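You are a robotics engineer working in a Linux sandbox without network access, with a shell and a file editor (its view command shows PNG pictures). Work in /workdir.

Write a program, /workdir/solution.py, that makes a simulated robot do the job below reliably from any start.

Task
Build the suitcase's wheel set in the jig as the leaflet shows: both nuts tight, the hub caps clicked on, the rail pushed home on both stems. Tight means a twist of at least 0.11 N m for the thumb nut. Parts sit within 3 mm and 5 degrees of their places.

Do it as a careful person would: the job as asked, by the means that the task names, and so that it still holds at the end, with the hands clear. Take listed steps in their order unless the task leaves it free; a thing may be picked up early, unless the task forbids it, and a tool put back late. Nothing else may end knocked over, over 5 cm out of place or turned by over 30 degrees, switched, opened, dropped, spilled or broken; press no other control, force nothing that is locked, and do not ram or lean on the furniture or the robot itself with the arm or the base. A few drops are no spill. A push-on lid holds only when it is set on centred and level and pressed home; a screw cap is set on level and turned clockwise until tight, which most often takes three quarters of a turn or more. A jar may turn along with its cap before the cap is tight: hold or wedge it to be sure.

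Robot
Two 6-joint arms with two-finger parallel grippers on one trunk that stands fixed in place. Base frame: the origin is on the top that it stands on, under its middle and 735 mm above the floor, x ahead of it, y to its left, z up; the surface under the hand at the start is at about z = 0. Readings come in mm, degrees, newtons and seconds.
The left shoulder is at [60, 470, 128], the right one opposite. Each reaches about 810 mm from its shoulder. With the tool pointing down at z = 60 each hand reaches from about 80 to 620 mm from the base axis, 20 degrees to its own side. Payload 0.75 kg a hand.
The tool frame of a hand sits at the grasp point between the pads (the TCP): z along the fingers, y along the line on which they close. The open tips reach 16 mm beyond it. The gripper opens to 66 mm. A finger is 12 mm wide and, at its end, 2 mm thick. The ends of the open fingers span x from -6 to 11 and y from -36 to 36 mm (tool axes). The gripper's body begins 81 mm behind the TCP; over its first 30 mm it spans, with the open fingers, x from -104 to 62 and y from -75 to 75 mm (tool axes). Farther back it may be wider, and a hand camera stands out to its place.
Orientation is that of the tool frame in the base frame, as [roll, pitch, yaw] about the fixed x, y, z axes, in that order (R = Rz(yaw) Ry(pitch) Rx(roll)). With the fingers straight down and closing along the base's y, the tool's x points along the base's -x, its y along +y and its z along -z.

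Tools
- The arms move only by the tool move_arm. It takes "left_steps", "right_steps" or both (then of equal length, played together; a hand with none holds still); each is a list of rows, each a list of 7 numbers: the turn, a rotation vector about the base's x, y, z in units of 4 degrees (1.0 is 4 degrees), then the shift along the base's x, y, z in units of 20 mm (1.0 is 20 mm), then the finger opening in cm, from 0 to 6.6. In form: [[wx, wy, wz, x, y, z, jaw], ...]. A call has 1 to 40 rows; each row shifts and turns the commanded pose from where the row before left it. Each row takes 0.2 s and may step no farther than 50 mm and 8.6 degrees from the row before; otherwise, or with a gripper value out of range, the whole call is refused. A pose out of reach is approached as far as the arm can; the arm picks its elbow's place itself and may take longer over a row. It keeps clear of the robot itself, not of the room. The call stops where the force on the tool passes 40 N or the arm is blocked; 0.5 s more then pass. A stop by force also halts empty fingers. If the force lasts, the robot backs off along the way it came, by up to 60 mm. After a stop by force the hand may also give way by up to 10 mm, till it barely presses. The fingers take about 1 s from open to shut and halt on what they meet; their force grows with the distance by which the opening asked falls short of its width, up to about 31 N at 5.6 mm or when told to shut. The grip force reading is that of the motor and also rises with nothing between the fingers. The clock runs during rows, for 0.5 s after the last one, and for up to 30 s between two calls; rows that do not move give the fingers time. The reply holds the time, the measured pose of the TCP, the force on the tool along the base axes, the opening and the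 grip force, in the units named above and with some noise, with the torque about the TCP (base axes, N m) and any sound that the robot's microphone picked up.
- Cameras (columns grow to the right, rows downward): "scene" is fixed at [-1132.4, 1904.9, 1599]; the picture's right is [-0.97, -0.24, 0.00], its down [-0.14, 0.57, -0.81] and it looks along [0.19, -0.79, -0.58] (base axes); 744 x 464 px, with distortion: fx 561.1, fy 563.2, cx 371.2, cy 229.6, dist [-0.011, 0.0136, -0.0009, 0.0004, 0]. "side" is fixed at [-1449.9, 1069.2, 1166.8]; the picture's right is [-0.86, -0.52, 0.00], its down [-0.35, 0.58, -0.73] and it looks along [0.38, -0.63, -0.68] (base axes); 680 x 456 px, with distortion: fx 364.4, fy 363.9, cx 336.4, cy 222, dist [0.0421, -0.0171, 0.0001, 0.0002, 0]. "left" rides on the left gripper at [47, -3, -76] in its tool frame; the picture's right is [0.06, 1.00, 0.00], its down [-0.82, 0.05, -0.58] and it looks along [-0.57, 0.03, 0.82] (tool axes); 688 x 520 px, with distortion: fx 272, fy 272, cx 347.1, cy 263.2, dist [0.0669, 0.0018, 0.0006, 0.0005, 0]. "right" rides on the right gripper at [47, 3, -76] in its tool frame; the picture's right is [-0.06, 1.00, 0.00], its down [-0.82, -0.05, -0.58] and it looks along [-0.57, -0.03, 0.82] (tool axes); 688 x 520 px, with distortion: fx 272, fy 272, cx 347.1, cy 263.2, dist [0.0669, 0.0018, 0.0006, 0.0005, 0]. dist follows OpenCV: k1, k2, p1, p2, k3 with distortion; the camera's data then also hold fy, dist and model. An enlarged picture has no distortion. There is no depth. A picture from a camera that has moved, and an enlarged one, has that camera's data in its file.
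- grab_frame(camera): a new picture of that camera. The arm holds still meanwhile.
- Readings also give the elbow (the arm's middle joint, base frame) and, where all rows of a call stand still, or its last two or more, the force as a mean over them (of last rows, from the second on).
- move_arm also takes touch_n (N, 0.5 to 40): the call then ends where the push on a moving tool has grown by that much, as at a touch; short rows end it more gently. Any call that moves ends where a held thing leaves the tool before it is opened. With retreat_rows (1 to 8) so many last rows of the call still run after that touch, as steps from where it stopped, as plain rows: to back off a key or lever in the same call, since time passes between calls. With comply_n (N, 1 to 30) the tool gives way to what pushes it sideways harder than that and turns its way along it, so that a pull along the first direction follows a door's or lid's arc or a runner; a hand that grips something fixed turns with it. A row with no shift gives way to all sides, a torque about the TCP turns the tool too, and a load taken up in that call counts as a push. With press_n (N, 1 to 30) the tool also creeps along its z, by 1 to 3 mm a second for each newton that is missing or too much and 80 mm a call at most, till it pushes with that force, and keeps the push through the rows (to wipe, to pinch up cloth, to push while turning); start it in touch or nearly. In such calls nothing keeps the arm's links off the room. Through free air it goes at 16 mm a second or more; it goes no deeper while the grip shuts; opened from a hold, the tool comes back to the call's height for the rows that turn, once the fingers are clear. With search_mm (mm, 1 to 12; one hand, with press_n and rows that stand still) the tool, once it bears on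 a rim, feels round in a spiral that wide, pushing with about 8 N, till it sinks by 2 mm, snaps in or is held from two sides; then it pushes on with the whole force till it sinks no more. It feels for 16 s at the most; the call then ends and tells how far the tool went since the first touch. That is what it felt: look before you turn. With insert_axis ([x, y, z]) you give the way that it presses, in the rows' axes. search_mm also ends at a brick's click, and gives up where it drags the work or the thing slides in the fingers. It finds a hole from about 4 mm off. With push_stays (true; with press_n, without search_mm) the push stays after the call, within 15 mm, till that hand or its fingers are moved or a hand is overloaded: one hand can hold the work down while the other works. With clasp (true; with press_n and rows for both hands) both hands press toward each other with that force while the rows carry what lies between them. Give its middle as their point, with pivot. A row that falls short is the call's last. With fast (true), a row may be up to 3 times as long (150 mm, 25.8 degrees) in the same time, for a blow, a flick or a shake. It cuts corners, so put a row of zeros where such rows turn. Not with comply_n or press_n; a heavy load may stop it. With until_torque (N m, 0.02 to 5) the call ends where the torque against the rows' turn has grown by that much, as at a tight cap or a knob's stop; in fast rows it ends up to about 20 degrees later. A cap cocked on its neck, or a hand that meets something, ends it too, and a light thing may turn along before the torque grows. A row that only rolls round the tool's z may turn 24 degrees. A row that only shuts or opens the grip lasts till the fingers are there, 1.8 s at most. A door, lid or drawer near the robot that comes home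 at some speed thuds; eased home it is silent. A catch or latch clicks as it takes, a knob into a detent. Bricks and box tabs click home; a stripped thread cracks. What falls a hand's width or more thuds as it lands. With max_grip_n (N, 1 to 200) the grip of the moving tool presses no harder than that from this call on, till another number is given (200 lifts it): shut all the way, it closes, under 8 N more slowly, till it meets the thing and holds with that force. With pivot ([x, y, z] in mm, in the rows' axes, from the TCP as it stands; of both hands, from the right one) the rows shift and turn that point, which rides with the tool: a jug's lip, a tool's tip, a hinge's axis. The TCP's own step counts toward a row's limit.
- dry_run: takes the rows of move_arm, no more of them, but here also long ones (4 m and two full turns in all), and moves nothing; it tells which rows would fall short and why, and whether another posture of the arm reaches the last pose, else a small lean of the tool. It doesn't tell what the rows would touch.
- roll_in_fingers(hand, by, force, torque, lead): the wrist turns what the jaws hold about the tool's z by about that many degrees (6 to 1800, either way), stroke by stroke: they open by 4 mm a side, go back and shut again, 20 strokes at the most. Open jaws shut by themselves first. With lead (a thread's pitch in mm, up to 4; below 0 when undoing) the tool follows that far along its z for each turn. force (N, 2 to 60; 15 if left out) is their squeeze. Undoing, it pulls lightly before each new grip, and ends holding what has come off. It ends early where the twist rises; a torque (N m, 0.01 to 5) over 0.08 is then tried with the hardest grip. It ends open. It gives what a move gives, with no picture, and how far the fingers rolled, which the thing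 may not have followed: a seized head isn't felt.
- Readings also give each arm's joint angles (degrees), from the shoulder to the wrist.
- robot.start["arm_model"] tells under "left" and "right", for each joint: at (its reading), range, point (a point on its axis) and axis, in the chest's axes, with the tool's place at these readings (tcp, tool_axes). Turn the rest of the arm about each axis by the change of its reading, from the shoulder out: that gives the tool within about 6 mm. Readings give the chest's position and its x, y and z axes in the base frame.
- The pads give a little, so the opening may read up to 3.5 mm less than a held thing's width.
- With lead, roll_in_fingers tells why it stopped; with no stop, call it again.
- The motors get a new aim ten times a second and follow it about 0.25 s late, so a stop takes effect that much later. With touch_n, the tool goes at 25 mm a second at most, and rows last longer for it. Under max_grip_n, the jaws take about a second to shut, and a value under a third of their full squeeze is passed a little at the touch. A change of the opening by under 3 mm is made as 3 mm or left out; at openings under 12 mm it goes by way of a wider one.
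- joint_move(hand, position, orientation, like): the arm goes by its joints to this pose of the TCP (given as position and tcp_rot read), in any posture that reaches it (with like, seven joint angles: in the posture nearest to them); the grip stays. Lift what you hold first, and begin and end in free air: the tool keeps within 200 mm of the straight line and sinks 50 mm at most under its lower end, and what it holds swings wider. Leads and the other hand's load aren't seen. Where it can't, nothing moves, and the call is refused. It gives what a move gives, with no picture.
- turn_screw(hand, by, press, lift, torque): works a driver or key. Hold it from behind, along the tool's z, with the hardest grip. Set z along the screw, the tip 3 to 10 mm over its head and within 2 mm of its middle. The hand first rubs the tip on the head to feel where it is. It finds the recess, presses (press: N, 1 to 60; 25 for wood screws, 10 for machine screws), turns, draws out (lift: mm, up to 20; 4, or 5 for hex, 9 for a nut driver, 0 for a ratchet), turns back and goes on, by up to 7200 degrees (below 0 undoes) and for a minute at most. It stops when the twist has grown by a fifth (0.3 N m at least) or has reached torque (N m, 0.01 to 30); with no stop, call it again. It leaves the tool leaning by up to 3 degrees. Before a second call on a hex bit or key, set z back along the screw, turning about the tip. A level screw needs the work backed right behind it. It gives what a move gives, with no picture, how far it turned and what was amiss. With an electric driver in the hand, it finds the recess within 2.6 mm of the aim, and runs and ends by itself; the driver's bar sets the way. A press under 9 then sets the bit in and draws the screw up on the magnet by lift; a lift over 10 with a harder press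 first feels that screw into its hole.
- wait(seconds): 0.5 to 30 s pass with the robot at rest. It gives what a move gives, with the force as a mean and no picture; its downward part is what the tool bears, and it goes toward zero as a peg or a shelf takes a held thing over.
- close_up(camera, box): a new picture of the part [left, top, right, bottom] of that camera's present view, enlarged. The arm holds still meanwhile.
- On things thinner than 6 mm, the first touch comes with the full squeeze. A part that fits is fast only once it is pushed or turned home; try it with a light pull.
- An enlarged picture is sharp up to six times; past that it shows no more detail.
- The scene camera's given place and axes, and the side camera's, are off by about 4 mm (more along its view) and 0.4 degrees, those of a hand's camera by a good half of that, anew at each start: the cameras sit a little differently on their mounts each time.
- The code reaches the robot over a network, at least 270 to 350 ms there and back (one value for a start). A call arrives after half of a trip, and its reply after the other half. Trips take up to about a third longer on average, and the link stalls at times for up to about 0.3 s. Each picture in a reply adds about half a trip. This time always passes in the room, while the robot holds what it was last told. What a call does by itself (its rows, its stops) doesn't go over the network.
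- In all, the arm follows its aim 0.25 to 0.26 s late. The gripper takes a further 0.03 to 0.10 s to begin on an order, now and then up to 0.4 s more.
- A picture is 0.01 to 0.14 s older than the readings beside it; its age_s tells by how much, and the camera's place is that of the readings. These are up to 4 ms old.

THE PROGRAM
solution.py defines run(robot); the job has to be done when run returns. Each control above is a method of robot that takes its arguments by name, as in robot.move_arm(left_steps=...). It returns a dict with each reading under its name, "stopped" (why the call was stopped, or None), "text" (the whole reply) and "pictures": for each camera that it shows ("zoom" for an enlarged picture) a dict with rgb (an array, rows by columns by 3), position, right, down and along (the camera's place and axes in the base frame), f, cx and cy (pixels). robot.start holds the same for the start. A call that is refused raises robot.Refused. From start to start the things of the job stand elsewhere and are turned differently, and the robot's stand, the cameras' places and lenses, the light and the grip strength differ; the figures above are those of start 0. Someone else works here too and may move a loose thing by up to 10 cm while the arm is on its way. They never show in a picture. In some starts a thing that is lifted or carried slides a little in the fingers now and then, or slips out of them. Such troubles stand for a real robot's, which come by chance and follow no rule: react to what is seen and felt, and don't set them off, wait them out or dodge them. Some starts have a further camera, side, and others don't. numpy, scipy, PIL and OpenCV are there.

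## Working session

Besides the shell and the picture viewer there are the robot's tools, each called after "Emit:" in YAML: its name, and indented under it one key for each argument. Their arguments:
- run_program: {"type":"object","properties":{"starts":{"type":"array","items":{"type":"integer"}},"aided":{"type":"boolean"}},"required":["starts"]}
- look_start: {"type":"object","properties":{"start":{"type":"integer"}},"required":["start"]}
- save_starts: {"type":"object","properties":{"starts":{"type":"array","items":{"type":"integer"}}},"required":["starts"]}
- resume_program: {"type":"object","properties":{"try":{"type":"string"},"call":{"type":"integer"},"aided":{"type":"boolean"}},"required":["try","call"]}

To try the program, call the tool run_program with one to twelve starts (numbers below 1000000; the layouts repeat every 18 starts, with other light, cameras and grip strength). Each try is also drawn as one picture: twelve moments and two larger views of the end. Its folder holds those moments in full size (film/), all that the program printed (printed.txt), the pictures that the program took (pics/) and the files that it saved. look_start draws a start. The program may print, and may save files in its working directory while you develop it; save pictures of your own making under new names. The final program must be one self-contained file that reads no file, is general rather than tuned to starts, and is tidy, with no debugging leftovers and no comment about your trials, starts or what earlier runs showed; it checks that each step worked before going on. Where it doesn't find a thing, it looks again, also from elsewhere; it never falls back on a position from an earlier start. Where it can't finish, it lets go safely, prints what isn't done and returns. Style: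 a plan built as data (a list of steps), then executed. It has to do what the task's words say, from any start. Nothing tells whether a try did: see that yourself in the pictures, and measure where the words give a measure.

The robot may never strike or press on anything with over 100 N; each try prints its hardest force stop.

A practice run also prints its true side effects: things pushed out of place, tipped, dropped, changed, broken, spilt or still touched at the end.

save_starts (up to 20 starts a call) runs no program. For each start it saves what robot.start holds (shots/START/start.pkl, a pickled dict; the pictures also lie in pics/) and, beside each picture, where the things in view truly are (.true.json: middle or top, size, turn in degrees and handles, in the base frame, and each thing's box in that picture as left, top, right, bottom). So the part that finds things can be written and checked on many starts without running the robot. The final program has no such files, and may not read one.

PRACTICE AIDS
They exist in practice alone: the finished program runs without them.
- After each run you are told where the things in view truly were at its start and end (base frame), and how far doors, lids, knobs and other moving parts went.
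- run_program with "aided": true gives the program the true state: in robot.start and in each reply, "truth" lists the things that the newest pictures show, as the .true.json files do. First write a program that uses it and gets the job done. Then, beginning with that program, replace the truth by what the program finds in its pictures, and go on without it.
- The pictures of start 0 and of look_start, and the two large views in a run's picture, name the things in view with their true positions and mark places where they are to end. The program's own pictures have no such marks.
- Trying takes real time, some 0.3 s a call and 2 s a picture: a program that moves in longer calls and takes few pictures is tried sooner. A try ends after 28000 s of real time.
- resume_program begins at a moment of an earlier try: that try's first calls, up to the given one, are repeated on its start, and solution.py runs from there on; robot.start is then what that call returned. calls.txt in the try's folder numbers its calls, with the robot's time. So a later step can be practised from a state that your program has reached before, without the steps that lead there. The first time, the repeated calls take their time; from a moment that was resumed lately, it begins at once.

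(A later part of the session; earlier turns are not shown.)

```bash
cd /workdir && cat m/d_world.py m/a_kin.py
```

```text
# ---------------------------------------------------------------- the bench

BOARD_TOP, BOARD_HALF = 18.0, np.array([80.0, 125.0])
SCREW_PLACES = np.array([[x, y, 0.0] for x in (-71, 71) for y in (-116, 116)])
POCKET_PLACES = np.array([[40.4, -68.7, 0.0], [40.4, 81.3, 0.0]])
MAP_LOW, MAP_HIGH = np.array([-140.0, -700.0]), np.array([780.0, 420.0])


@dataclass(eq=False)
class Thing:
    kind: Kind
    foot: np.ndarray  # the middle of its underside; of a leg, that of its eye
    yaw: float = 0.0
    bearing: "Thing" = None  # of a wheel, the bearing that was put in it
    missed: tuple = ()  # grasps that failed on it

    def discs(self):
        """Middles and radii of circles that cover it from above."""
        local = np.array(self.kind.discs if len(self.kind.discs) else [(0, 0, self.kind.width / 2)], float)
        return self.foot + (local * [1, 1, 0]) @ about(2, self.yaw).T, local[:, 2]


def in_work_area(point):
    return -40 < point[0] < 680 and -600 < point[1] < 300


def gather(fits, radius):
    """Fits from many views in groups that lie together, the largest group first."""
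    groups = []
    for fit in fits:
        group = next((g for g in groups if apart(g[0].centre, fit.centre) < radius), None)
        groups.append([fit]) if group is None else group.append(fit)
    return sorted(groups, key=lambda group: -sum(fit.share for fit in group))


def find_jig(screws):
    """The board's middle and turn, from the four screws in its corners."""
    groups = gather(screws, 4)
    points = np.array([np.median([fit.centre for fit in group], 0) for group in groups]).reshape(-1, 3)
    best = (0, None, None)
    for first in points[:12]:
        for second in points[:12]:
            for a, b in ((0, 1), (2, 3), (0, 3), (1, 2)):
                yaw = wrap(heading(second - first) - heading(SCREW_PLACES[b] - SCREW_PLACES[a]))
                corners = first + (SCREW_PLACES - SCREW_PLACES[a]) @ about(2, yaw).T
                corner, group = np.nonzero(apart(corners[:, None], points[None]) < 4)
                votes = sum(len(groups[g]) for g in group)
                if abs(yaw) < 45 and len(set(corner)) >= 3 and votes > best[0]:
                    best = (votes, corner, group)
    if not best[0]:
        return None
    local, seen = SCREW_PLACES[best[1]], points[best[2]]
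    a, b = local - local.mean(0), seen - seen.mean(0)
    yaw = np.degrees(np.arctan2(np.cross(a, b)[:, 2].sum(), np.sum(a * b)))
    return seen.mean(0) - about(2, yaw) @ local.mean(0), yaw


class Bench:
    """Where the jig, the loose parts and all other things are."""

    def __init__(self, plans):
        self.things, fits = [], {kind: [] for kind in PARTS}
        seen, table, wood = np.zeros((3, *(MAP_HIGH - MAP_LOW).astype(int)), np.float32)
        for plan in plans:
            for kind in PARTS:
                fits[kind] += detect(plan, kind)
            move = np.float32([[1, 0, plan.corner[1] - MAP_LOW[1]], [0, 1, plan.corner[0] - MAP_LOW[0]]])
            for total, layer in ((seen, plan.seen.astype(np.float32)), (table, plan.colours["table"]), (wood, plan.colours["wood"])):
                total += cv2.warpAffine(layer, move, total.shape[::-1], flags=cv2.INTER_NEAREST)
        for kind, wanted in PARTS.items():
            groups = [g for g in gather(fits[kind], 45 if kind is RAIL else 10) if self.vacant(g[0].centre)]
            for group in groups[:wanted]:
                yaws = [group[0].yaw + wrap(fit.yaw - group[0].yaw, 180) for fit in group]
                foot = np.median([fit.centre for fit in group], 0) - [0, 0, kind.face]
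                self.things.append(Thing(kind, foot, np.median(yaws)))
        self.things.sort(key=lambda thing: apart(thing.foot, SHOULDERS["right"]))
        loose = np.zeros(seen.shape, np.uint8)
        for thing in self.things:
            for middle, radius in zip(*thing.discs()):
                cv2.circle(loose, (middle[:2] - MAP_LOW)[::-1].astype(int).tolist(), int(radius + 5 + 0.4 * thing.kind.height), 1, -1)
        wooden = ndimage.binary_fill_holes(ndimage.binary_opening(wood > 0.5 * seen, np.ones((17, 17))))
        other = (table + wood <= 0.55 * seen) & (loose == 0) & ~ndimage.binary_dilation(wooden, iterations=5)
        self.cover = cv2.blur((table < 0.5 * seen).astype(np.float32), (121, 121))  # high on large things, such as the leaflet
        self.wood, self.other = self.distances(wooden), self.distances(ndimage.binary_opening(other, np.ones((3, 3))))

    def put(self, thing):
        """List a thing as the next of its kind to be used."""
        self.things = [thing] + self.others(thing)

    def others(self, thing, beyond=-1.0):
        return [t for t in self.things if t is not thing and apart(t.foot, thing.foot) > beyond]

    def strike(self, thing):
        self.things = self.others(thing)

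    def vacant(self, point):
        """Whether a point lies in the work area and under no listed part."""
        return in_work_area(point) and all(apart(point, t.foot) > 15 for t in self.things)

    @staticmethod
    def distances(mask):
        """The distance to the mask, below zero within it."""
        outside, inside = (cv2.distanceTransform(m.astype(np.uint8), cv2.DIST_L2, 5) for m in (~mask, mask))
        return outside - inside

    @staticmethod
    def read(layer, points):
        cells = np.clip(points[..., :2] - MAP_LOW, 0, np.array(layer.shape) - 1).astype(int)
        return layer[cells[..., 0], cells[..., 1]]

    def room(self, points, besides=None):
        """The level distance from each point to the nearest thing that reaches up to it."""
        wood, other, z = self.read(self.wood, points), self.read(self.other, points), points[..., 2]
        room = np.minimum(other + 0.3 * z, np.where(z < BOARD_TOP + 2, wood, np.inf))
        for thing in self.others(besides, 8) if besides else self.things:
            middles, radii = thing.discs()
            gap = (apart(points[..., None, :], middles) - radii).min(-1)
            room = np.minimum(room, np.where(z < thing.foot[2] + thing.kind.height + 4, gap, np.inf))
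        return room


# ---------------------------------------------------------------- choosing grasps

FINGERTIP = 16.0  # how far the tips reach beyond the TCP
TIP = np.array([0, 0, FINGERTIP])
BODY = np.array([[-104, 25, -81], [-104, -25, -81], [-104, 0, -81], [-60, 30, -81], [-60, -30, -81], [62, 35, -81], [62, -35, -81],
                 [62, 0, -81], [20, 75, -81], [20, -75, -81], [-20, 75, -81], [-20, -75, -81],
                 [55, 30, -130], [55, -30, -130], [50, 0, -165], [50, 0, -200]], float)
CRAMPED = 180.0  # a wrist nearer than this to its shoulder is in the way of its own arm
TRAVEL, HOVER = 145.0, 70.0  # the TCP's height on its way, and its rise over a grasp to look


def hand_points(opening):
    """Points on the outside of the fingers and the gripper's body, in the tool frame."""
    fingers = [[x, side * (opening / 2 + 2 + 0.42 * up), FINGERTIP - up]
               for up in (0, 10, 22, 38, 58) for side in (-1, 1) for x in (-6 - 0.12 * up, 2, 10 + 0.12 * up)]
    return np.vstack([fingers, BODY])


def opening_for(kind):
    return min(kind.width + 16, FULL_OPENING)


def grasp_pose(thing, yaw, tilt=0.0, toward=0.0):
    """The pose that takes the thing between the fingertips, with the tool leaning toward a heading."""
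    pose = make_pose(thing.foot, yaw, tilt * unit(toward - 90)[:2])
    axes = axes_of(pose)
    corners = np.array([[x, y * thing.kind.width / 2, FINGERTIP] for x in (-6, 6) for y in (-1, 1)])
    pose[:2] -= (axes @ [0, 0, FINGERTIP - 5])[:2]
    pose[2] += thing.kind.tips - (corners @ axes.T)[:, 2].min()
    return pose


def hover_over(pose):
    """Where the hand looks from before it goes down to this pose."""
    return pose + [*(-HOVER * axes_of(pose)[:, 2]), 0, 0, 0]


def wrist_of(pose):
    return pose[:3] - HAND * axes_of(pose)[:, 2]


def folding(arm, pose):
    """What it costs that the arm has to fold up tightly for this pose."""
    return max(CRAMPED - apart(wrist_of(pose), SHOULDERS[arm.side]), 0) / 20


def body_distance(arm, pose):
    """How far the hand and the wrist stay from the trunk and from their shoulder."""
    return min(apart(point, body) for point in (pose, wrist_of(pose)) for body in (TRUNK, SHOULDERS[arm.side]))


def crowding(bench, thing, pose):
    """What it costs that other things stand close to the hand."""
    tight = np.maximum(7 - bench.room(pose[:3] + hand_points(opening_for(thing.kind)) @ axes_of(pose).T, thing), 0)
    return 0.3 * np.linalg.norm(tight[:-len(BODY)]) + 0.15 * np.linalg.norm(tight[-len(BODY):])


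def tipping_poses(thing, start):
    """From the grasp of a fallen thing: the poses that swing it round in the air, put it down and draw back."""
    (before, after), leans, toward = thing.kind.tipping.heights, thing.kind.tipping.leans, thing.kind.tipping.toward
    pivot, poses = (thing.foot + [0, 0, before] - start[:3]) @ axes_of(start), []
    aloft = [(lean, max(before, after) + 14, 0) for lean in np.linspace(*leans, 7)]
    for lean, height, back in aloft + [(leans[1], after, 0), (leans[1], after, 30)]:
        poses.append(make_pose(thing.foot + [0, 0, height], start[3], lean * unit(start[3] + toward - 90)[:2]))
        poses[-1][:3] -= axes_of(poses[-1]) @ (pivot + [0, 0, back])
    return poses


def tipping_grasp(bench, arm, thing):
    """(cost, yaw, tilt, toward) of the grasp from which a fallen thing is tipped."""
    bearing, tipping = arm.bearing_to(thing.foot), thing.kind.tipping
    yaw = bearing + wrap(thing.yaw + thing.kind.skew - bearing)
    grasp = (yaw, tipping.leans[0], yaw + tipping.toward)
    start = grasp_pose(thing, *grasp)
    poses = [hover_over(start), start, *tipping_poses(thing, start)]
    if not all(arm.reaches(pose, 32) and arm.joints_for(pose)[4] > 16 and body_distance(arm, pose) > 200 for pose in poses):
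        return (np.inf, *grasp)
    return (4 * max(crowding(bench, thing, pose) for pose in poses), *grasp)


def grasps(bench, arm, thing, to_work):
    """(cost, yaw, tilt, toward) of the grasps that the arm reaches; one that only ferries the thing may lean."""
    kind, bearing, found = thing.kind, arm.bearing_to(thing.foot), []
    if to_work and kind.tipping:
        return [tipping_grasp(bench, arm, thing)]
    if kind.skew:
        yaws = [(thing.yaw + kind.skew * share + half, 0.75 * abs(share - 1)) for share in (1, 0.33, 1.47) for half in (0, 180)]
    elif kind.period:
        yaws = [(thing.yaw, 0), (thing.yaw + 180, 0)]
    else:
        yaws = [(bearing + turn, 0) for turn in range(-160, 161, 10)]
    inward = 180 * (apart(thing.foot, SHOULDERS[arm.side]) < CRAMPED)
    for yaw, cost in yaws:
        yaw = bearing + wrap(yaw - bearing)
        ahead = bearing + wrap(yaw - bearing, 180)
        headings = np.array([ahead, (ahead + bearing) / 2, bearing] if kind.skew else [ahead]) + inward
        for tilt, toward in [(0, 0)] + [(t, h) for t in (8, 14, 20, 27, 34) for h in headings if not to_work]:
            pose = grasp_pose(thing, yaw, tilt, toward)
            sideways = tilt * abs(np.sin(np.radians(toward - yaw)))
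            if sideways < 24 and arm.reaches(pose, 32) and arm.reaches(hover_over(pose), 28):
                repeats = sum(abs(yaw - old[0]) < 25 and tilt == old[1] for old in thing.missed)
                ease = ((yaw - bearing) / 130) ** 2 + 0.04 * tilt + 0.2 * sideways
                found.append((cost + crowding(bench, thing, pose) + folding(arm, pose) + repeats + ease, yaw, tilt, toward))
    return found


"""Build the suitcase's wheel set in its jig.

Both hands first survey the table and calibrate themselves on the round parts that they see.
The left hand ferries what the right one cannot reach; the right hand does the building.
Lengths are in mm and angles in degrees, in the base frame.
"""
from contextlib import suppress
from dataclasses import dataclass, replace

import cv2
import numpy as np
from scipy import ndimage
from scipy.optimize import least_squares
from scipy.spatial.transform import Rotation

# ---------------------------------------------------------------- kinematics
# A pose is [x, y, z, yaw, lean about x, lean about y] of the TCP; without lean the tool points down.

SHOULDERS = {"left": np.array([60.0, 470.0, 128.0]), "right": np.array([60.0, -470.0, 128.0])}
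TRUNK = np.zeros(3)
UPPER_ARM, FOREARM, HAND, ELBOW_OFFSET = 305.9, 300.0, 199.75, 11.235
JOINT_LIMITS = np.array([[-170, -100, 6, -170, 8, -168], [170, 67, 172, 170, 122, 168]])
DOWN = np.diag([-1.0, 1.0, -1.0])


def about(axis, angle):
    """Rotation matrices about the axis 1 (y) or 2 (z)."""
    c, s = np.cos(np.radians(angle)), np.sin(np.radians(angle))
    i, j = (axis + 1) % 3, (axis + 2) % 3
    matrix = np.zeros(np.shape(angle) + (3, 3))
    matrix[..., axis, axis], matrix[..., i, i], matrix[..., j, j] = 1, c, c
    matrix[..., i, j], matrix[..., j, i] = -s, s
    return matrix


def rotation(vector):
    return Rotation.from_rotvec(vector, degrees=True).as_matrix()


def unit(angle):
    """Level unit vectors at these headings."""
    a = np.radians(angle)
    return np.stack([np.cos(a), np.sin(a), np.zeros_like(a)], -1)


def heading(vector):
    return np.degrees(np.arctan2(vector[1], vector[0]))


def wrap(angle, period=360):
    return (angle + period / 2) % period - period / 2


def apart(a, b):
    """Level distance between points."""
    return np.linalg.norm(np.asarray(a)[..., :2] - np.asarray(b)[..., :2], axis=-1)


def make_pose(point, yaw=0.0, lean=(0.0, 0.0)):
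    return np.array([*point, yaw, *lean], float)


def at_height(pose, z):
    return np.array([*pose[:2], z, *pose[3:]], float)


def axes_of(pose):
    return rotation([pose[4], pose[5], 0]) @ about(2, pose[3]) @ DOWN


def pose_of(point, axes, near_yaw):
    normal = np.cross([0, 0, -1], axes[:, 2])
    lean = normal / max(np.linalg.norm(normal), 1e-9) * np.degrees(np.arccos(np.clip(-axes[2, 2], -1, 1)))
    yaw = heading((rotation(-lean) @ axes @ DOWN)[:, 0])
    return make_pose(point, near_yaw + wrap(yaw - near_yaw), lean[:2])


def forward(side, joints):
    """The TCP's place and axes for one set of joint angles, or for many."""
    q = np.moveaxis(joints, -1, 0)
    waist = about(2, q[0])
    forearm = waist @ about(1, q[1] + q[2])
    axes = forearm @ about(2, q[3]) @ about(1, q[4]) @ about(2, q[5])
    elbow = SHOULDERS[side] + UPPER_ARM * (waist @ about(1, q[1] + ELBOW_OFFSET))[..., 2]
    return elbow + FOREARM * forearm[..., 2] + HAND * axes[..., 2], axes


def inverse(side, point, axes):
    """Joint angles with the elbow up; out of reach, the arm is stretched toward the point."""
    wrist = point - HAND * axes[:, 2] - SHOULDERS[side]
    span = min(np.linalg.norm(wrist), UPPER_ARM + FOREARM - 0.01)
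    slope = np.degrees(np.arctan2(np.hypot(*wrist[:2]), wrist[2]))
    upper = np.degrees(np.arccos((UPPER_ARM**2 + span**2 - FOREARM**2) / (2 * UPPER_ARM * span)))
    lower = np.degrees(np.arccos((FOREARM**2 + span**2 - UPPER_ARM**2) / (2 * FOREARM * span)))
    waist, shoulder = heading(wrist), slope - upper - ELBOW_OFFSET
    m = (about(2, waist) @ about(1, slope + lower)).T @ axes
    return np.array([waist, shoulder, slope + lower - shoulder, heading(m[:, 2]),
                     np.degrees(np.arccos(np.clip(m[2, 2], -1, 1))), heading([-m[2, 0], m[2, 1]])])
```

```bash
cd /workdir && cat m/f_build.py m/z_dev.py mk.py
```

```text
# ---------------------------------------------------------------- building

AXLE_FOOT = 12.0  # heights of each part's foot in the finished set
AXLE_TIP = AXLE_FOOT + AXLE.height
LOWER_WHEEL, LEG_SEAT, UPPER_WHEEL, WASHER_SEAT, NUT_SEAT, CAP_SEAT = 20.0, 33.0, 46.0, 59.0, 63.5, 63.0
RAIL_HOME = np.array([-62.0, -11.5, BOARD_TOP])  # from midway between the axles, in the jig's axes
STEM_LENGTH = 26.0
STROKE = 310.0  # how far the wrist turns a nut at a time
TIGHT = 0.18  # N m at the wrist: the nut's twist, the wrist's friction and a margin


class Job(Handler):
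    """The steps of the build, all done with the right hand."""

    def attempt(self, name, action, arguments, tries=10):
        """Do a step of the plan; after a setback, clear up and begin it again."""
        for count in range(tries):
            try:
                if count:
                    self.recover()
                return action(self, *arguments)
            except (Setback, self.robot.Refused, np.linalg.LinAlgError) as setback:
                self.note("SETBACK", setback)
                print(f"Setback in '{name}': {setback}.")
                trouble = setback
        raise Impasse(trouble)

    # -- fitting a held part

    def height(self):
        return self.arm.carried(self.arm.hold.foot)[2]

    def engage(self, place, rim, yaws, stir=0.0):
        """Set the held thing on a rim, trying each turn of the tool, until it goes a little way in."""
        arm, hold, kind = self.arm, self.arm.hold, self.arm.hold.thing.kind
        for attempt, yaw in enumerate(yaws):
            target = np.array([*place[:2], rim - 0.5]) + (attempt > 1 and not stir) * unit(180 + 100 * (attempt - 2))
            self.travel(arm, hold.pose_for([*target[:2], rim + 20], yaw))
            self.check_hold(arm)
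            if kind is LEG:
                yaw += wrap(self.yaw - hold.yaw - yaw)
            arm.approach(hold.pose_for(target, yaw), hold.foot, 5)
            self.note("engaged", arm.carried(hold.foot) - target)
            arm.press(dip=5)
            self.note("dipped", arm.carried(hold.foot) - target)
            if kind in (WHEEL, LEG, WASHER) and rim - 3 < self.height() < rim - 1:  # caught askew on the tip
                arm.relax()
                arm.move(hold.pose_for(target - [0, 0, 3], yaw), step=2)
                arm.press(dip=5)
                self.note("righted", arm.carried(hold.foot) - target)
            if stir and self.height() > rim - 2.5:
                arm.stir(stir)
                self.note("stirred", arm.carried(hold.foot) - target)
            if kind is BEARING and self.height() > rim - 2.5:
                arm.bear_down(10)
                self.note("borne", arm.carried(hold.foot) - target)
            if kind is NUT and self.height() > rim - 2.5:
                arm.twist(180, 8.4)
                self.note("screwed", arm.carried(hold.foot) - target)
                if self.height() > rim - 2:
                    arm.twist(-240, 8.4)
                else:
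                    return
            if kind is AXLE:
                for angle in (11, -22, 11):
                    if self.height() > rim - 4.5:
                        arm.press(dip=8)
                        arm.twist(angle)
                        self.note("twisted", arm.carried(hold.foot) - target)
            if self.height() < rim - {AXLE: 4.5, BEARING: 1.5}.get(kind, 2.5):
                return
            arm.relax()
            arm.move(hold.pose_for([*target[:2], rim + 20], yaw), step=8)
        raise Setback(f"the {kind.name} does not go in")

    def sink(self, foot, force=0.0):
        """Go straight on down to this height of the foot and bear on it; how much too high the foot stays."""
        arm = self.arm
        arm.move(at_height(arm.goal, foot - (axes_of(arm.goal) @ arm.hold.foot)[2]), step=5, onward=True)
        if force:
            arm.press(force)
        self.note("sunk", foot, "excess", self.height() - foot, "off", (arm.pose - arm.goal)[[0, 1, 3, 4, 5]], np.round(arm.reply["right_contact_force"]))
        return self.height() - foot

    def press_on(self, top, *forces, until=lambda: False):
        """Press on a point with the fingertips."""
        arm, pose = self.arm, make_pose(top + TIP, self.arm.pose[3])
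        arm.opening = 12.0
        self.travel(arm, pose + [0, 0, 12, 0, 0, 0])
        arm.approach(pose, TIP, 5)
        with suppress(Setback):  # a stop on force only ends the push
            for force in forces:
                if not until():
                    arm.bear_down(force)
                    self.note("pressed", force, arm.pose - pose, np.round(arm.reply["right_contact_force"]))
        arm.relax()
        arm.move(arm.pose + [0, 0, 12, 0, 0, 0], step=8)

    # -- checking a fitted part

    def inspect(self, kind, station, seat):
        """Where a part's foot is at a station, from two views; None if it does not show there."""
        arm, expected = self.arm, at_height(self.stations[station], seat)
        above = make_pose((*expected[:2], max(seat + kind.face + 30, AXLE_TIP + FINGERTIP + 14)), arm.pose[3])
        if apart(arm.pose, above) < 12:
            arm.move(at_height(arm.pose, above[2]), step=15)
        else:
            self.travel(arm, above)
        arm.opening, system, sums = FULL_OPENING, np.zeros((3, 3)), np.zeros(3)
        for shift in (-10, 38):
            arm.move(above + [*shift * unit(above[3]), 0, 0, 0], step=25, rest=2)
            fit = self.measure(arm, kind, expected, self.yaw, 4.0)
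            if fit is None or kind is BEARING and fit.contrast < 15:
                return None
            eye = self.view.place - [0, 0, kind.face]
            ray = (fit.centre - eye) / np.linalg.norm(fit.centre - eye)
            across = np.eye(3) - np.outer(ray, ray)
            system, sums = system + across, sums + across @ eye
        foot = np.linalg.solve(system, sums)
        self.note("inspect", kind.name, foot - expected, fit.yaw - self.yaw)
        return foot

    def confirm(self, thing, station, seat, seen_by=None, slack=3.5):
        """See that a part sits on its seat, and take it off the list of loose things."""
        foot = self.inspect(seen_by or thing.kind, station, seat)
        if foot is None:
            raise Setback(f"the {thing.kind.name} is not in its place")
        if foot[2] - seat > slack:
            thing.foot = foot
            raise Setback(f"the {thing.kind.name} is not down on its seat")
        self.bench.strike(thing)
        return foot

    # -- the steps

    def seat_axle(self, station):
        self.fetch(self.next_loose(AXLE))
        self.engage(self.stations[station], BOARD_TOP, self.yaw + np.array([0, 30, 15, 45, 0, 30, 15, 45]), stir=3)
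        self.sink(AXLE_FOOT, 4)
        self.stations[station, :2] = self.confirm(self.let_go(self.arm, AXLE_FOOT), station, AXLE_FOOT)[:2]

    def slide_on(self, kind, station, seat):
        """Slide a wheel, a leg or a washer down an axle."""
        arm, hold = self.arm, self.fetch(self.next_loose(kind))
        yaw = 40 + wrap(self.yaw - hold.yaw - 40) if kind is LEG else self.yaw
        self.engage(self.stations[station], AXLE_TIP, [yaw] * 6)
        for foot in np.append(np.arange(AXLE_TIP - 12, seat + 6, -14), seat - 0.5):
            if self.sink(foot) > 4:
                arm.stir(2, 2)
        if self.height() > seat + 8:
            raise Setback(f"the {kind.name} sticks on the axle")
        thing = self.let_go(arm, seat)
        if kind is LEG:
            return self.confirm(thing, station, seat, slack=14)
        if kind is WASHER:
            if self.inspect(BEARING, station, UPPER_WHEEL) is not None:
                raise Setback("the washer does not cover the bearing")
            return self.bench.strike(thing)
        foot = self.confirm(thing, station, seat, BEARING)
        if apart(foot, self.stations[station]) < 2:
            self.stations[station, :2] += 0.5 * (foot - self.stations[station])[:2]

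    def start_bearing(self, wheel):
        """Take a bearing and push it a little way into a wheel that lies on the table."""
        arm = self.arm
        if self.choose_grasp(wheel, True)[0] is None:
            self.bring_in(wheel)
        hold = self.fetch(self.next_loose(BEARING))
        for _ in range(3):
            grasp = self.choose_grasp(wheel, True)[1]
            if grasp is None:
                break
            self.travel(arm, self.high(arm, hold.pose_for(wheel.foot + 35 * unit(grasp[0]) + [0, 0, 60], grasp[0]), 0))
            if self.still_there(arm, wheel):
                wheel.bearing, rim = hold.thing, wheel.foot[2] + WHEEL.height
                self.engage(wheel.foot, rim, [grasp[0]] * 4, stir=1.5)
                self.sink(rim - 5, 8)
                self.let_go(arm, rim, spare=4.0)
                return arm.move(arm.pose + [0, 0, 14, 0, 0, 0], step=8)
        raise Setback("the wheel has been moved")

    def press_bearing(self):
        """Press a bearing home in a wheel."""
        arm, wheel, pressed_from = self.arm, self.next_loose(WHEEL), []
        for _ in range(6):
            if wheel.bearing is None:
                self.start_bearing(wheel)
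            arm.opening = FULL_OPENING
            self.travel(arm, make_pose(wheel.foot + [0, 0, 50], arm.pose[3]))
            hub = self.measure(arm, WHEEL, wheel.foot, span=4.0)
            if hub is None or hub.share < 0.6:
                self.search(wheel)
                raise Setback("the wheel has been moved")
            wheel.foot, proud = hub.centre, self.pride(hub.centre)
            if proud is None:
                wheel.bearing = None
                continue
            self.bench.strike(wheel.bearing)
            if proud < 1.2 or len(pressed_from) > 1 and pressed_from[-1] - 0.3 < proud < 2.2:
                return
            self.press_on(wheel.foot + [0, 0, BEARING.height + proud], 25 if pressed_from else 22)
            pressed_from.append(proud)
        self.bring_in(wheel)
        raise Setback("the bearing does not go home")

    def pride(self, foot):
        """How far the bearing stands too high in the wheel that was just measured; None if there is none."""
        fits = [self.view.fit(BEARING.outline, BEARING.colour, foot + [0, 0, BEARING.face + rise], 0.0, 2.0) for rise in (0, 4, 8)]
        fits = [fit for fit in fits if fit and fit.share > 0.5 and fit.contrast > 15]
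        if not fits:
            return None
        best = max(fits, key=lambda fit: fit.share * fit.contrast)
        ray = best.centre - self.view.place
        top = self.view.place + ray * ((foot - self.view.place)[:2] @ ray[:2]) / (ray[:2] @ ray[:2])
        self.note("pride", top - foot - [0, 0, BEARING.face], best.growth, best.share, best.contrast)
        return top[2] - foot[2] - BEARING.face

    def screw_nut(self, station):
        """Set a nut on its thread and turn it, stroke by stroke, until it holds the twist."""
        arm, place, nut = self.arm, self.stations[station], self.next_loose(NUT)
        start = make_pose((*place[:2], NUT_SEAT + 4 + FINGERTIP), arm.bearing_to(place) + STROKE / 2)
        if apart(nut.foot, place) > 6:
            self.fetch(nut)
            self.engage(place, AXLE_TIP + 0.5, [start[3] - 60] * 6)
            if self.sink(AXLE_TIP - 4, 5) < -3:  # an upturned nut finds no thread and slides right down
                arm.twist(arm.pose[3] - start[3], 8.4)
                arm.relax()
                arm.move(arm.pose + [0, 0, 30, 0, 0, 0], step=8)
                nut.kind = UPTURNED[NUT]
                raise Setback("the nut is upside down")
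            arm.twist(arm.pose[3] - start[3] + STROKE, 8.4)
            self.let_go(arm, NUT_SEAT + 3)
        else:
            arm.opening = opening_for(NUT)
            self.travel(arm, start + [0, 0, 20, 0, 0, 0])
        for _ in range(14):
            arm.twist(arm.pose[3] - start[3], 8.4)
            for _ in range(3):
                if np.linalg.norm(arm.pose[:3] - start[:3]) > 1.8:
                    arm.approach(start, TIP, 2, 0.8)
            if not NUT.fits(arm.grip(0, max_grip_n=20)):
                self.recover()
                self.search(nut)
                raise Setback("the nut is not on its thread")
            arm.twist(STROKE, 8.4, until_torque=0.1)
            self.note("stroke", arm.pose - start, arm.gap, arm.reply["right_wrist_torque"][2])
            tight = arm.reply["stopped"] and self.holds_twist()
            arm.relax()
            arm.grip(opening_for(NUT), max_grip_n=200)
            if tight:
                return self.confirm(nut, station, NUT_SEAT, slack=2.5)
        raise Setback("the nut does not get tight")

    def holds_twist(self):
        """Creep on clockwise; whether the twist rises to that of a tight nut."""
        arm, twists = self.arm, []
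        while arm.joints[5] < STROKE / 2 + 6 and len(twists) < 14:
            arm.twist(3, 1.5)
            twists.append(arm.reply["right_wrist_torque"][2])
            if len(twists) >= 3 and not 0.07 < np.mean(twists[-3:]) < TIGHT:
                break
        self.note("creep", np.array(twists))
        return len(twists) >= 3 and np.mean(twists[-3:]) >= TIGHT

    def click_cap(self, station):
        """Set a cap on a nut and press on it until it snaps."""
        arm, place, cap = self.arm, self.stations[station], self.next_loose(CAP)
        if apart(cap.foot, place) > 6:
            self.fetch(cap)
            arm.snapped = False
            self.engage(place, NUT_SEAT + NUT.height, [self.yaw] * 4, stir=1.5)
            self.sink(CAP_SEAT + 2, 3)
            self.let_go(arm, CAP_SEAT + 3)
            arm.move(arm.pose + [0, 0, 22, 0, 0, 0], step=10)
        self.press_on(at_height(place, CAP_SEAT + CAP.height + 3), 10, 17, 23, until=lambda: arm.snapped)
        if arm.snapped:
            return self.bench.strike(cap)
        if self.inspect(CAP, station, CAP_SEAT) is None:
            self.search(cap)
        self.confirm(cap, station, CAP_SEAT, slack=1.5)

    def rail_place(self, short, aside=0.0):
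        """The rail's foot when it stands this far short of home."""
        return self.stations.mean(0) + about(2, self.yaw) @ (RAIL_HOME + [-short, aside, 0])

    def rail_error(self, foot):
        return (foot - self.rail_place(0)) @ about(2, self.yaw)

    def stand_rail(self):
        """Stand the rail on the board behind the stems."""
        arm = self.arm
        hold = arm.hold or self.fetch(self.next_loose(RAIL))
        bearing = arm.bearing_to(self.middle)
        pose = hold.pose_for(self.rail_place(STEM_LENGTH + 10), bearing + wrap(self.yaw + 90 - hold.yaw - bearing, 180))
        self.travel(arm, hover_over(pose))
        arm.glide(pose + [0, 0, 15, 0, 0, 0], step=20)
        arm.approach(pose - [0, 0, 0.5, 0, 0, 0], hold.foot, 5)
        self.let_go(arm, BOARD_TOP)

    def push_rail(self):
        """Slide the rail over the board, onto both stems and up against their collars."""
        arm, rail = self.arm, self.next_loose(RAIL)
        hold = self.fetch(rail)
        error = self.rail_error(rail.foot)
        if not -60 < error[0] < 6 or abs(error[1]) > 12 or abs(wrap(rail.yaw - self.yaw - 90, 180)) > 10:
            self.stand_rail()
            raise Setback("the rail was not behind the stems")
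        yaw = arm.pose[3] + wrap(self.yaw + 90 - rail.yaw, 180)
        for aside in (0, 0, 1.5, -1.5, 3, -3):
            if self.rail_error(arm.carried(hold.foot))[0] < 5 - STEM_LENGTH:
                for short in (STEM_LENGTH + 7, STEM_LENGTH + 2, STEM_LENGTH - 10):
                    arm.move(hold.pose_for(self.rail_place(short, aside), yaw), step=2, onward=short < STEM_LENGTH + 7, rest=2)
                    self.note("push", short, self.rail_error(arm.carried(hold.foot)), arm.pose[3:], np.round(arm.reply["right_contact_force"]))
        if self.rail_error(arm.carried(hold.foot))[0] > 5 - STEM_LENGTH:
            arm.move(hold.pose_for(self.rail_place(-13), yaw), step=2, onward=True, rest=3)
            self.note("pushed", self.rail_error(arm.carried(hold.foot)), arm.pose[3:], np.round(arm.reply["right_contact_force"]))
        self.let_go(arm, BOARD_TOP)
        self.over_rail(arm, rail)
        if not self.trace_rail(arm.look(), rail):
            raise Setback("the rail does not show")
        ends = [self.rail_error(rail.foot + end * unit(rail.yaw))[0] for end in (-75, 75)]
        self.note("rail ends", ends, self.rail_error(rail.foot))
        if min(ends) < -2.2:
            raise Setback("the rail is not home")


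BOTH = (0, 1)
PLAN = [("survey the bench", Job.survey, ())]
PLAN += [(f"axle {n + 1} in its pocket", Job.seat_axle, (n,)) for n in BOTH]
for n in BOTH:
    PLAN += [(f"lower bearing {n + 1}", Job.press_bearing, ()), (f"lower wheel {n + 1}", Job.slide_on, (WHEEL, n, LOWER_WHEEL))]
PLAN += [(f"leg {n + 1}", Job.slide_on, (LEG, n, LEG_SEAT)) for n in BOTH]
for n in BOTH:
    PLAN += [(f"upper bearing {n + 1}", Job.press_bearing, ()), (f"upper wheel {n + 1}", Job.slide_on, (WHEEL, n, UPPER_WHEEL))]
PLAN += [(f"washer {n + 1}", Job.slide_on, (WASHER, n, WASHER_SEAT)) for n in BOTH]
PLAN += [(f"thumb nut {n + 1}", Job.screw_nut, (n,)) for n in BOTH]
PLAN += [(f"hub cap {n + 1}", Job.click_cap, (n,)) for n in BOTH]
PLAN += [("rail behind the stems", Job.stand_rail, ()), ("rail home", Job.push_rail, ())]


def run(robot):
    job = Job(robot)
    for done, step in enumerate(PLAN):
        try:
            job.attempt(*step)
        except Impasse as trouble:
            print(f"Stopped: {trouble}. Not done: {', '.join(name for name, *_ in PLAN[done:])}.")
            break
    else:
        print("The wheel set is built.")
    job.withdraw()


# ---- development wrapper (not part of the final program)
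import pickle, os, re, traceback, json, time
cv2.setNumThreads(1)
np.set_printoptions(precision=2, suppress=True, linewidth=200)
CFG = @CFG@
class Proxy:
    def __init__(s, robot): s._r, s.n, s.start, s.Refused, s.t = robot, 0, robot.start, robot.Refused, 0; s.log = open('log.txt', 'w', buffering=1); s.job = None; s.odd = None; s.quiet = ()
    def __getattr__(s, name):
        if name.startswith('_'): raise AttributeError(name)
        def call(**k):
            s.n += 1
            try: r = getattr(s._r, name)(**k)
            except s.Refused as e: print(f'  !{s.n} {name} refused {e}', file=s.log); raise
            s.t = r.get('t', s.t)
            for l in r.get('text', '').split('\n'):
                if name not in ('grab_frame', 'close_up') and l and not re.match(r'(t:|left_|right_|chest|(left|right) joints allow|stops so far|truth)', l): print(f'  #{s.n} {name}: {l[:330]}', file=s.log)
            if r.get('truth') and name == 'move_arm' and CFG.get('axles'):
                T = r['truth']; T = T.get('things', T) if isinstance(T, dict) else T
                print('    T', s.n, *[f"{t['name'].split()[-1]}{t['centre']}z{t['foot_top_z']}t{t['tilt']}".replace(' ', '') for t in T if 'centre' in t and t['name'].split()[-1] in ('axle', 'wheel') and apart(t['centre'], s.job.arm.pose) < 30], file=s.log)
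            if r.get('truth') and name == 'close_up' and s.job:
                p = s.job.arm.pose; T = r['truth']; T = T.get('things', T) if isinstance(T, dict) else T
                print('    truth', *[f"{t['name'].split()[-1]}{[round(x) for x in t['centre']]}z{t['foot_top_z']}t{t['tilt']}".replace(' ', '') for t in T if 'centre' in t and t['name'].split()[-1] in KN and apart(t['centre'], p) < 60 and t['name'].split()[-1] not in s.quiet], file=s.log)
            if r.get('truth') and name in ('grab_frame', 'close_up'):
                T = r['truth']; T = T.get('things', T) if isinstance(T, dict) else T
                odd = [f"{t['name'].split()[-1]}{[round(x) for x in t['centre']]}z{t['foot_top_z']}t{t['tilt']}".replace(' ', '') for t in T if 'centre' in t and t['name'].split()[-1] in KN and t['name'].split()[0] in ('wheel', 'suitcase', 'castor', 'thumb', 'hub') and t.get('tilt', 0) > 6]
                if odd and odd != s.odd: print(f'  TILTED {s.n}', *odd, file=s.log); s.odd = odd
            return r
        return call
def fmt(w):
    if isinstance(w, (tuple, list)): return '(' + ' '.join(fmt(x) for x in w) + ')'
    if isinstance(w, (float, np.floating)): return f'{w:.2f}'
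    return re.sub(r'\s+', ' ', str(w))
Handler.note = lambda s, *w: print(f'{s.robot.n}', *map(fmt, w), file=s.robot.log)
_send = Arm.send
def send(s, commands, **o):
    before = s.joints.copy(); _send(s, commands, **o)
    print(s.side, s.robot.n, *np.round([*before, *s.joints, *s.sent, *s.ways, s.push[1]], 3), file=open('moves.txt', 'a'))
Arm.send = send
KN = {k.name: k for k in (*PARTS, STACK, *FALLEN, *UPTURNED.values())}
def save(job, i):
    st = dict(arms={s: {k: v for k, v in a.__dict__.items() if k not in ('robot', 'reply')} for s, a in job.arms.items()}, busy=job.busy and job.busy.side, n=job.robot.n, step=i)
    def plain(v):
        if isinstance(v, Thing): return ('THING', id(v), {**plain(v.__dict__), 'kind': v.kind.name})
        if isinstance(v, Bench): return ('BENCH', plain(v.__dict__))
        if isinstance(v, dict): return {k: plain(x) for k, x in v.items()}
        if isinstance(v, list): return [plain(x) for x in v]
        if isinstance(v, np.ndarray) and v.size > 1e5: return v.astype(np.float16)
        return v
    st['job'] = plain({k: v for k, v in job.__dict__.items() if k not in ('robot', 'arms', 'arm', 'busy', 'view')})
    st['pics'] = {s: {**p, 'rgb': p['rgb'] * 0} for s, p in job.robot.start['pictures'].items() if s in job.arms}
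    import gzip; pickle.dump(st, gzip.open(f'state{i}.pkl.gz', 'wb', 1))
def restore(job, f):
    import gzip; st = pickle.load(gzip.open(f)); memo = {}
    def live(v):
        if isinstance(v, tuple) and v and isinstance(v[0], str) and v[0] == 'THING': return memo.setdefault(v[1], Thing(**{**{k: x for k, x in live(v[2]).items() if k != 'fitted'}, 'kind': KN[v[2]['kind']]}))
        if isinstance(v, tuple) and v and isinstance(v[0], str) and v[0] == 'BENCH': b = Bench.__new__(Bench); b.__dict__.update(live(v[1])); return b
        if isinstance(v, dict): return {k: live(x) for k, x in v.items()}
        if isinstance(v, list): return [live(x) for x in v]
        if isinstance(v, np.ndarray) and v.dtype == np.float16: return v.astype(np.float32)
        return v
    job.__dict__.update(live(st['job'])); job.busy = job.arms.get(st['busy']); job.robot.n = st['n']
    for s, a in job.arms.items(): a.__dict__.update(st['arms'][s])
    for a in job.arms.values(): a.sent = st['arms'][a.side].get('sent', a.command)
    job.robot.start = {**job.robot.start, 'pictures': st['pics']}
    if st['step'] == 1: job.stations = job.middle * [1, 1, 0] + POCKET_PLACES @ about(2, job.yaw).T
    if not any(t.kind is STACK for t in job.bench.things): job.bench.things += [Thing(STACK, p.copy()) for p in job.stations]
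    if not hasattr(job.bench, 'cover'): job.bench.cover = job.bench.other * 0
    if 'played' not in st['arms']['right']:
        for a in job.arms.values(): a.played = 99; a.lags = Arm(job.robot, a.side).lags
    return st['step']
def run(robot):
    robot = Proxy(robot); first = 0
    if CFG.get('resume'): robot.start = robot._r.wait(seconds=0.5)
    job = robot.job = Job(robot)
    if CFG.get('resume'): first = restore(job, '/workdir/' + CFG['resume'])
    try:
        for i, (name, action, arguments) in list(enumerate(PLAN))[first:CFG.get('last')]:
            if i:
                save(job, i)
            robot.quiet = ('axle',) * (i > 2)
            print(f'== {i} {name} (call {robot.n}, t {robot.t:.0f}, cpu {time.process_time():.0f})', file=robot.log)
            job.attempt(name, action, arguments)
        print('DONE'); print('DONE', file=robot.log); job.withdraw()
    except Exception as e:
        print('FAILED', i, name, repr(e)[:150]); print('FAILED', traceback.format_exc()[-700:], file=robot.log)
import sys, re
s=''.join(open(f'm/{f}.py').read() for f in ('a_kin','b_vis','c_arm','d_world','e_job','f_build'))
if 'final' in sys.argv:
    s=s.replace('    def note(self, *words):\n        pass\n\n','')
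    s=re.sub(r'(?m)^ +self\.note\(.*\)\n','',s)
    assert 'note(' not in s
else:
    cfg={k:(int(v) if v.isdigit() else v) for k,v in (a.split('=') for a in sys.argv[1:])}
    s+=open('m/z_dev.py').read().replace('@CFG@',repr(cfg))
    if 'exp' in cfg: s+='\n'+open(cfg['exp']).read()
open('solution.py','w').write(s); compile(s,'solution.py','exec')
```

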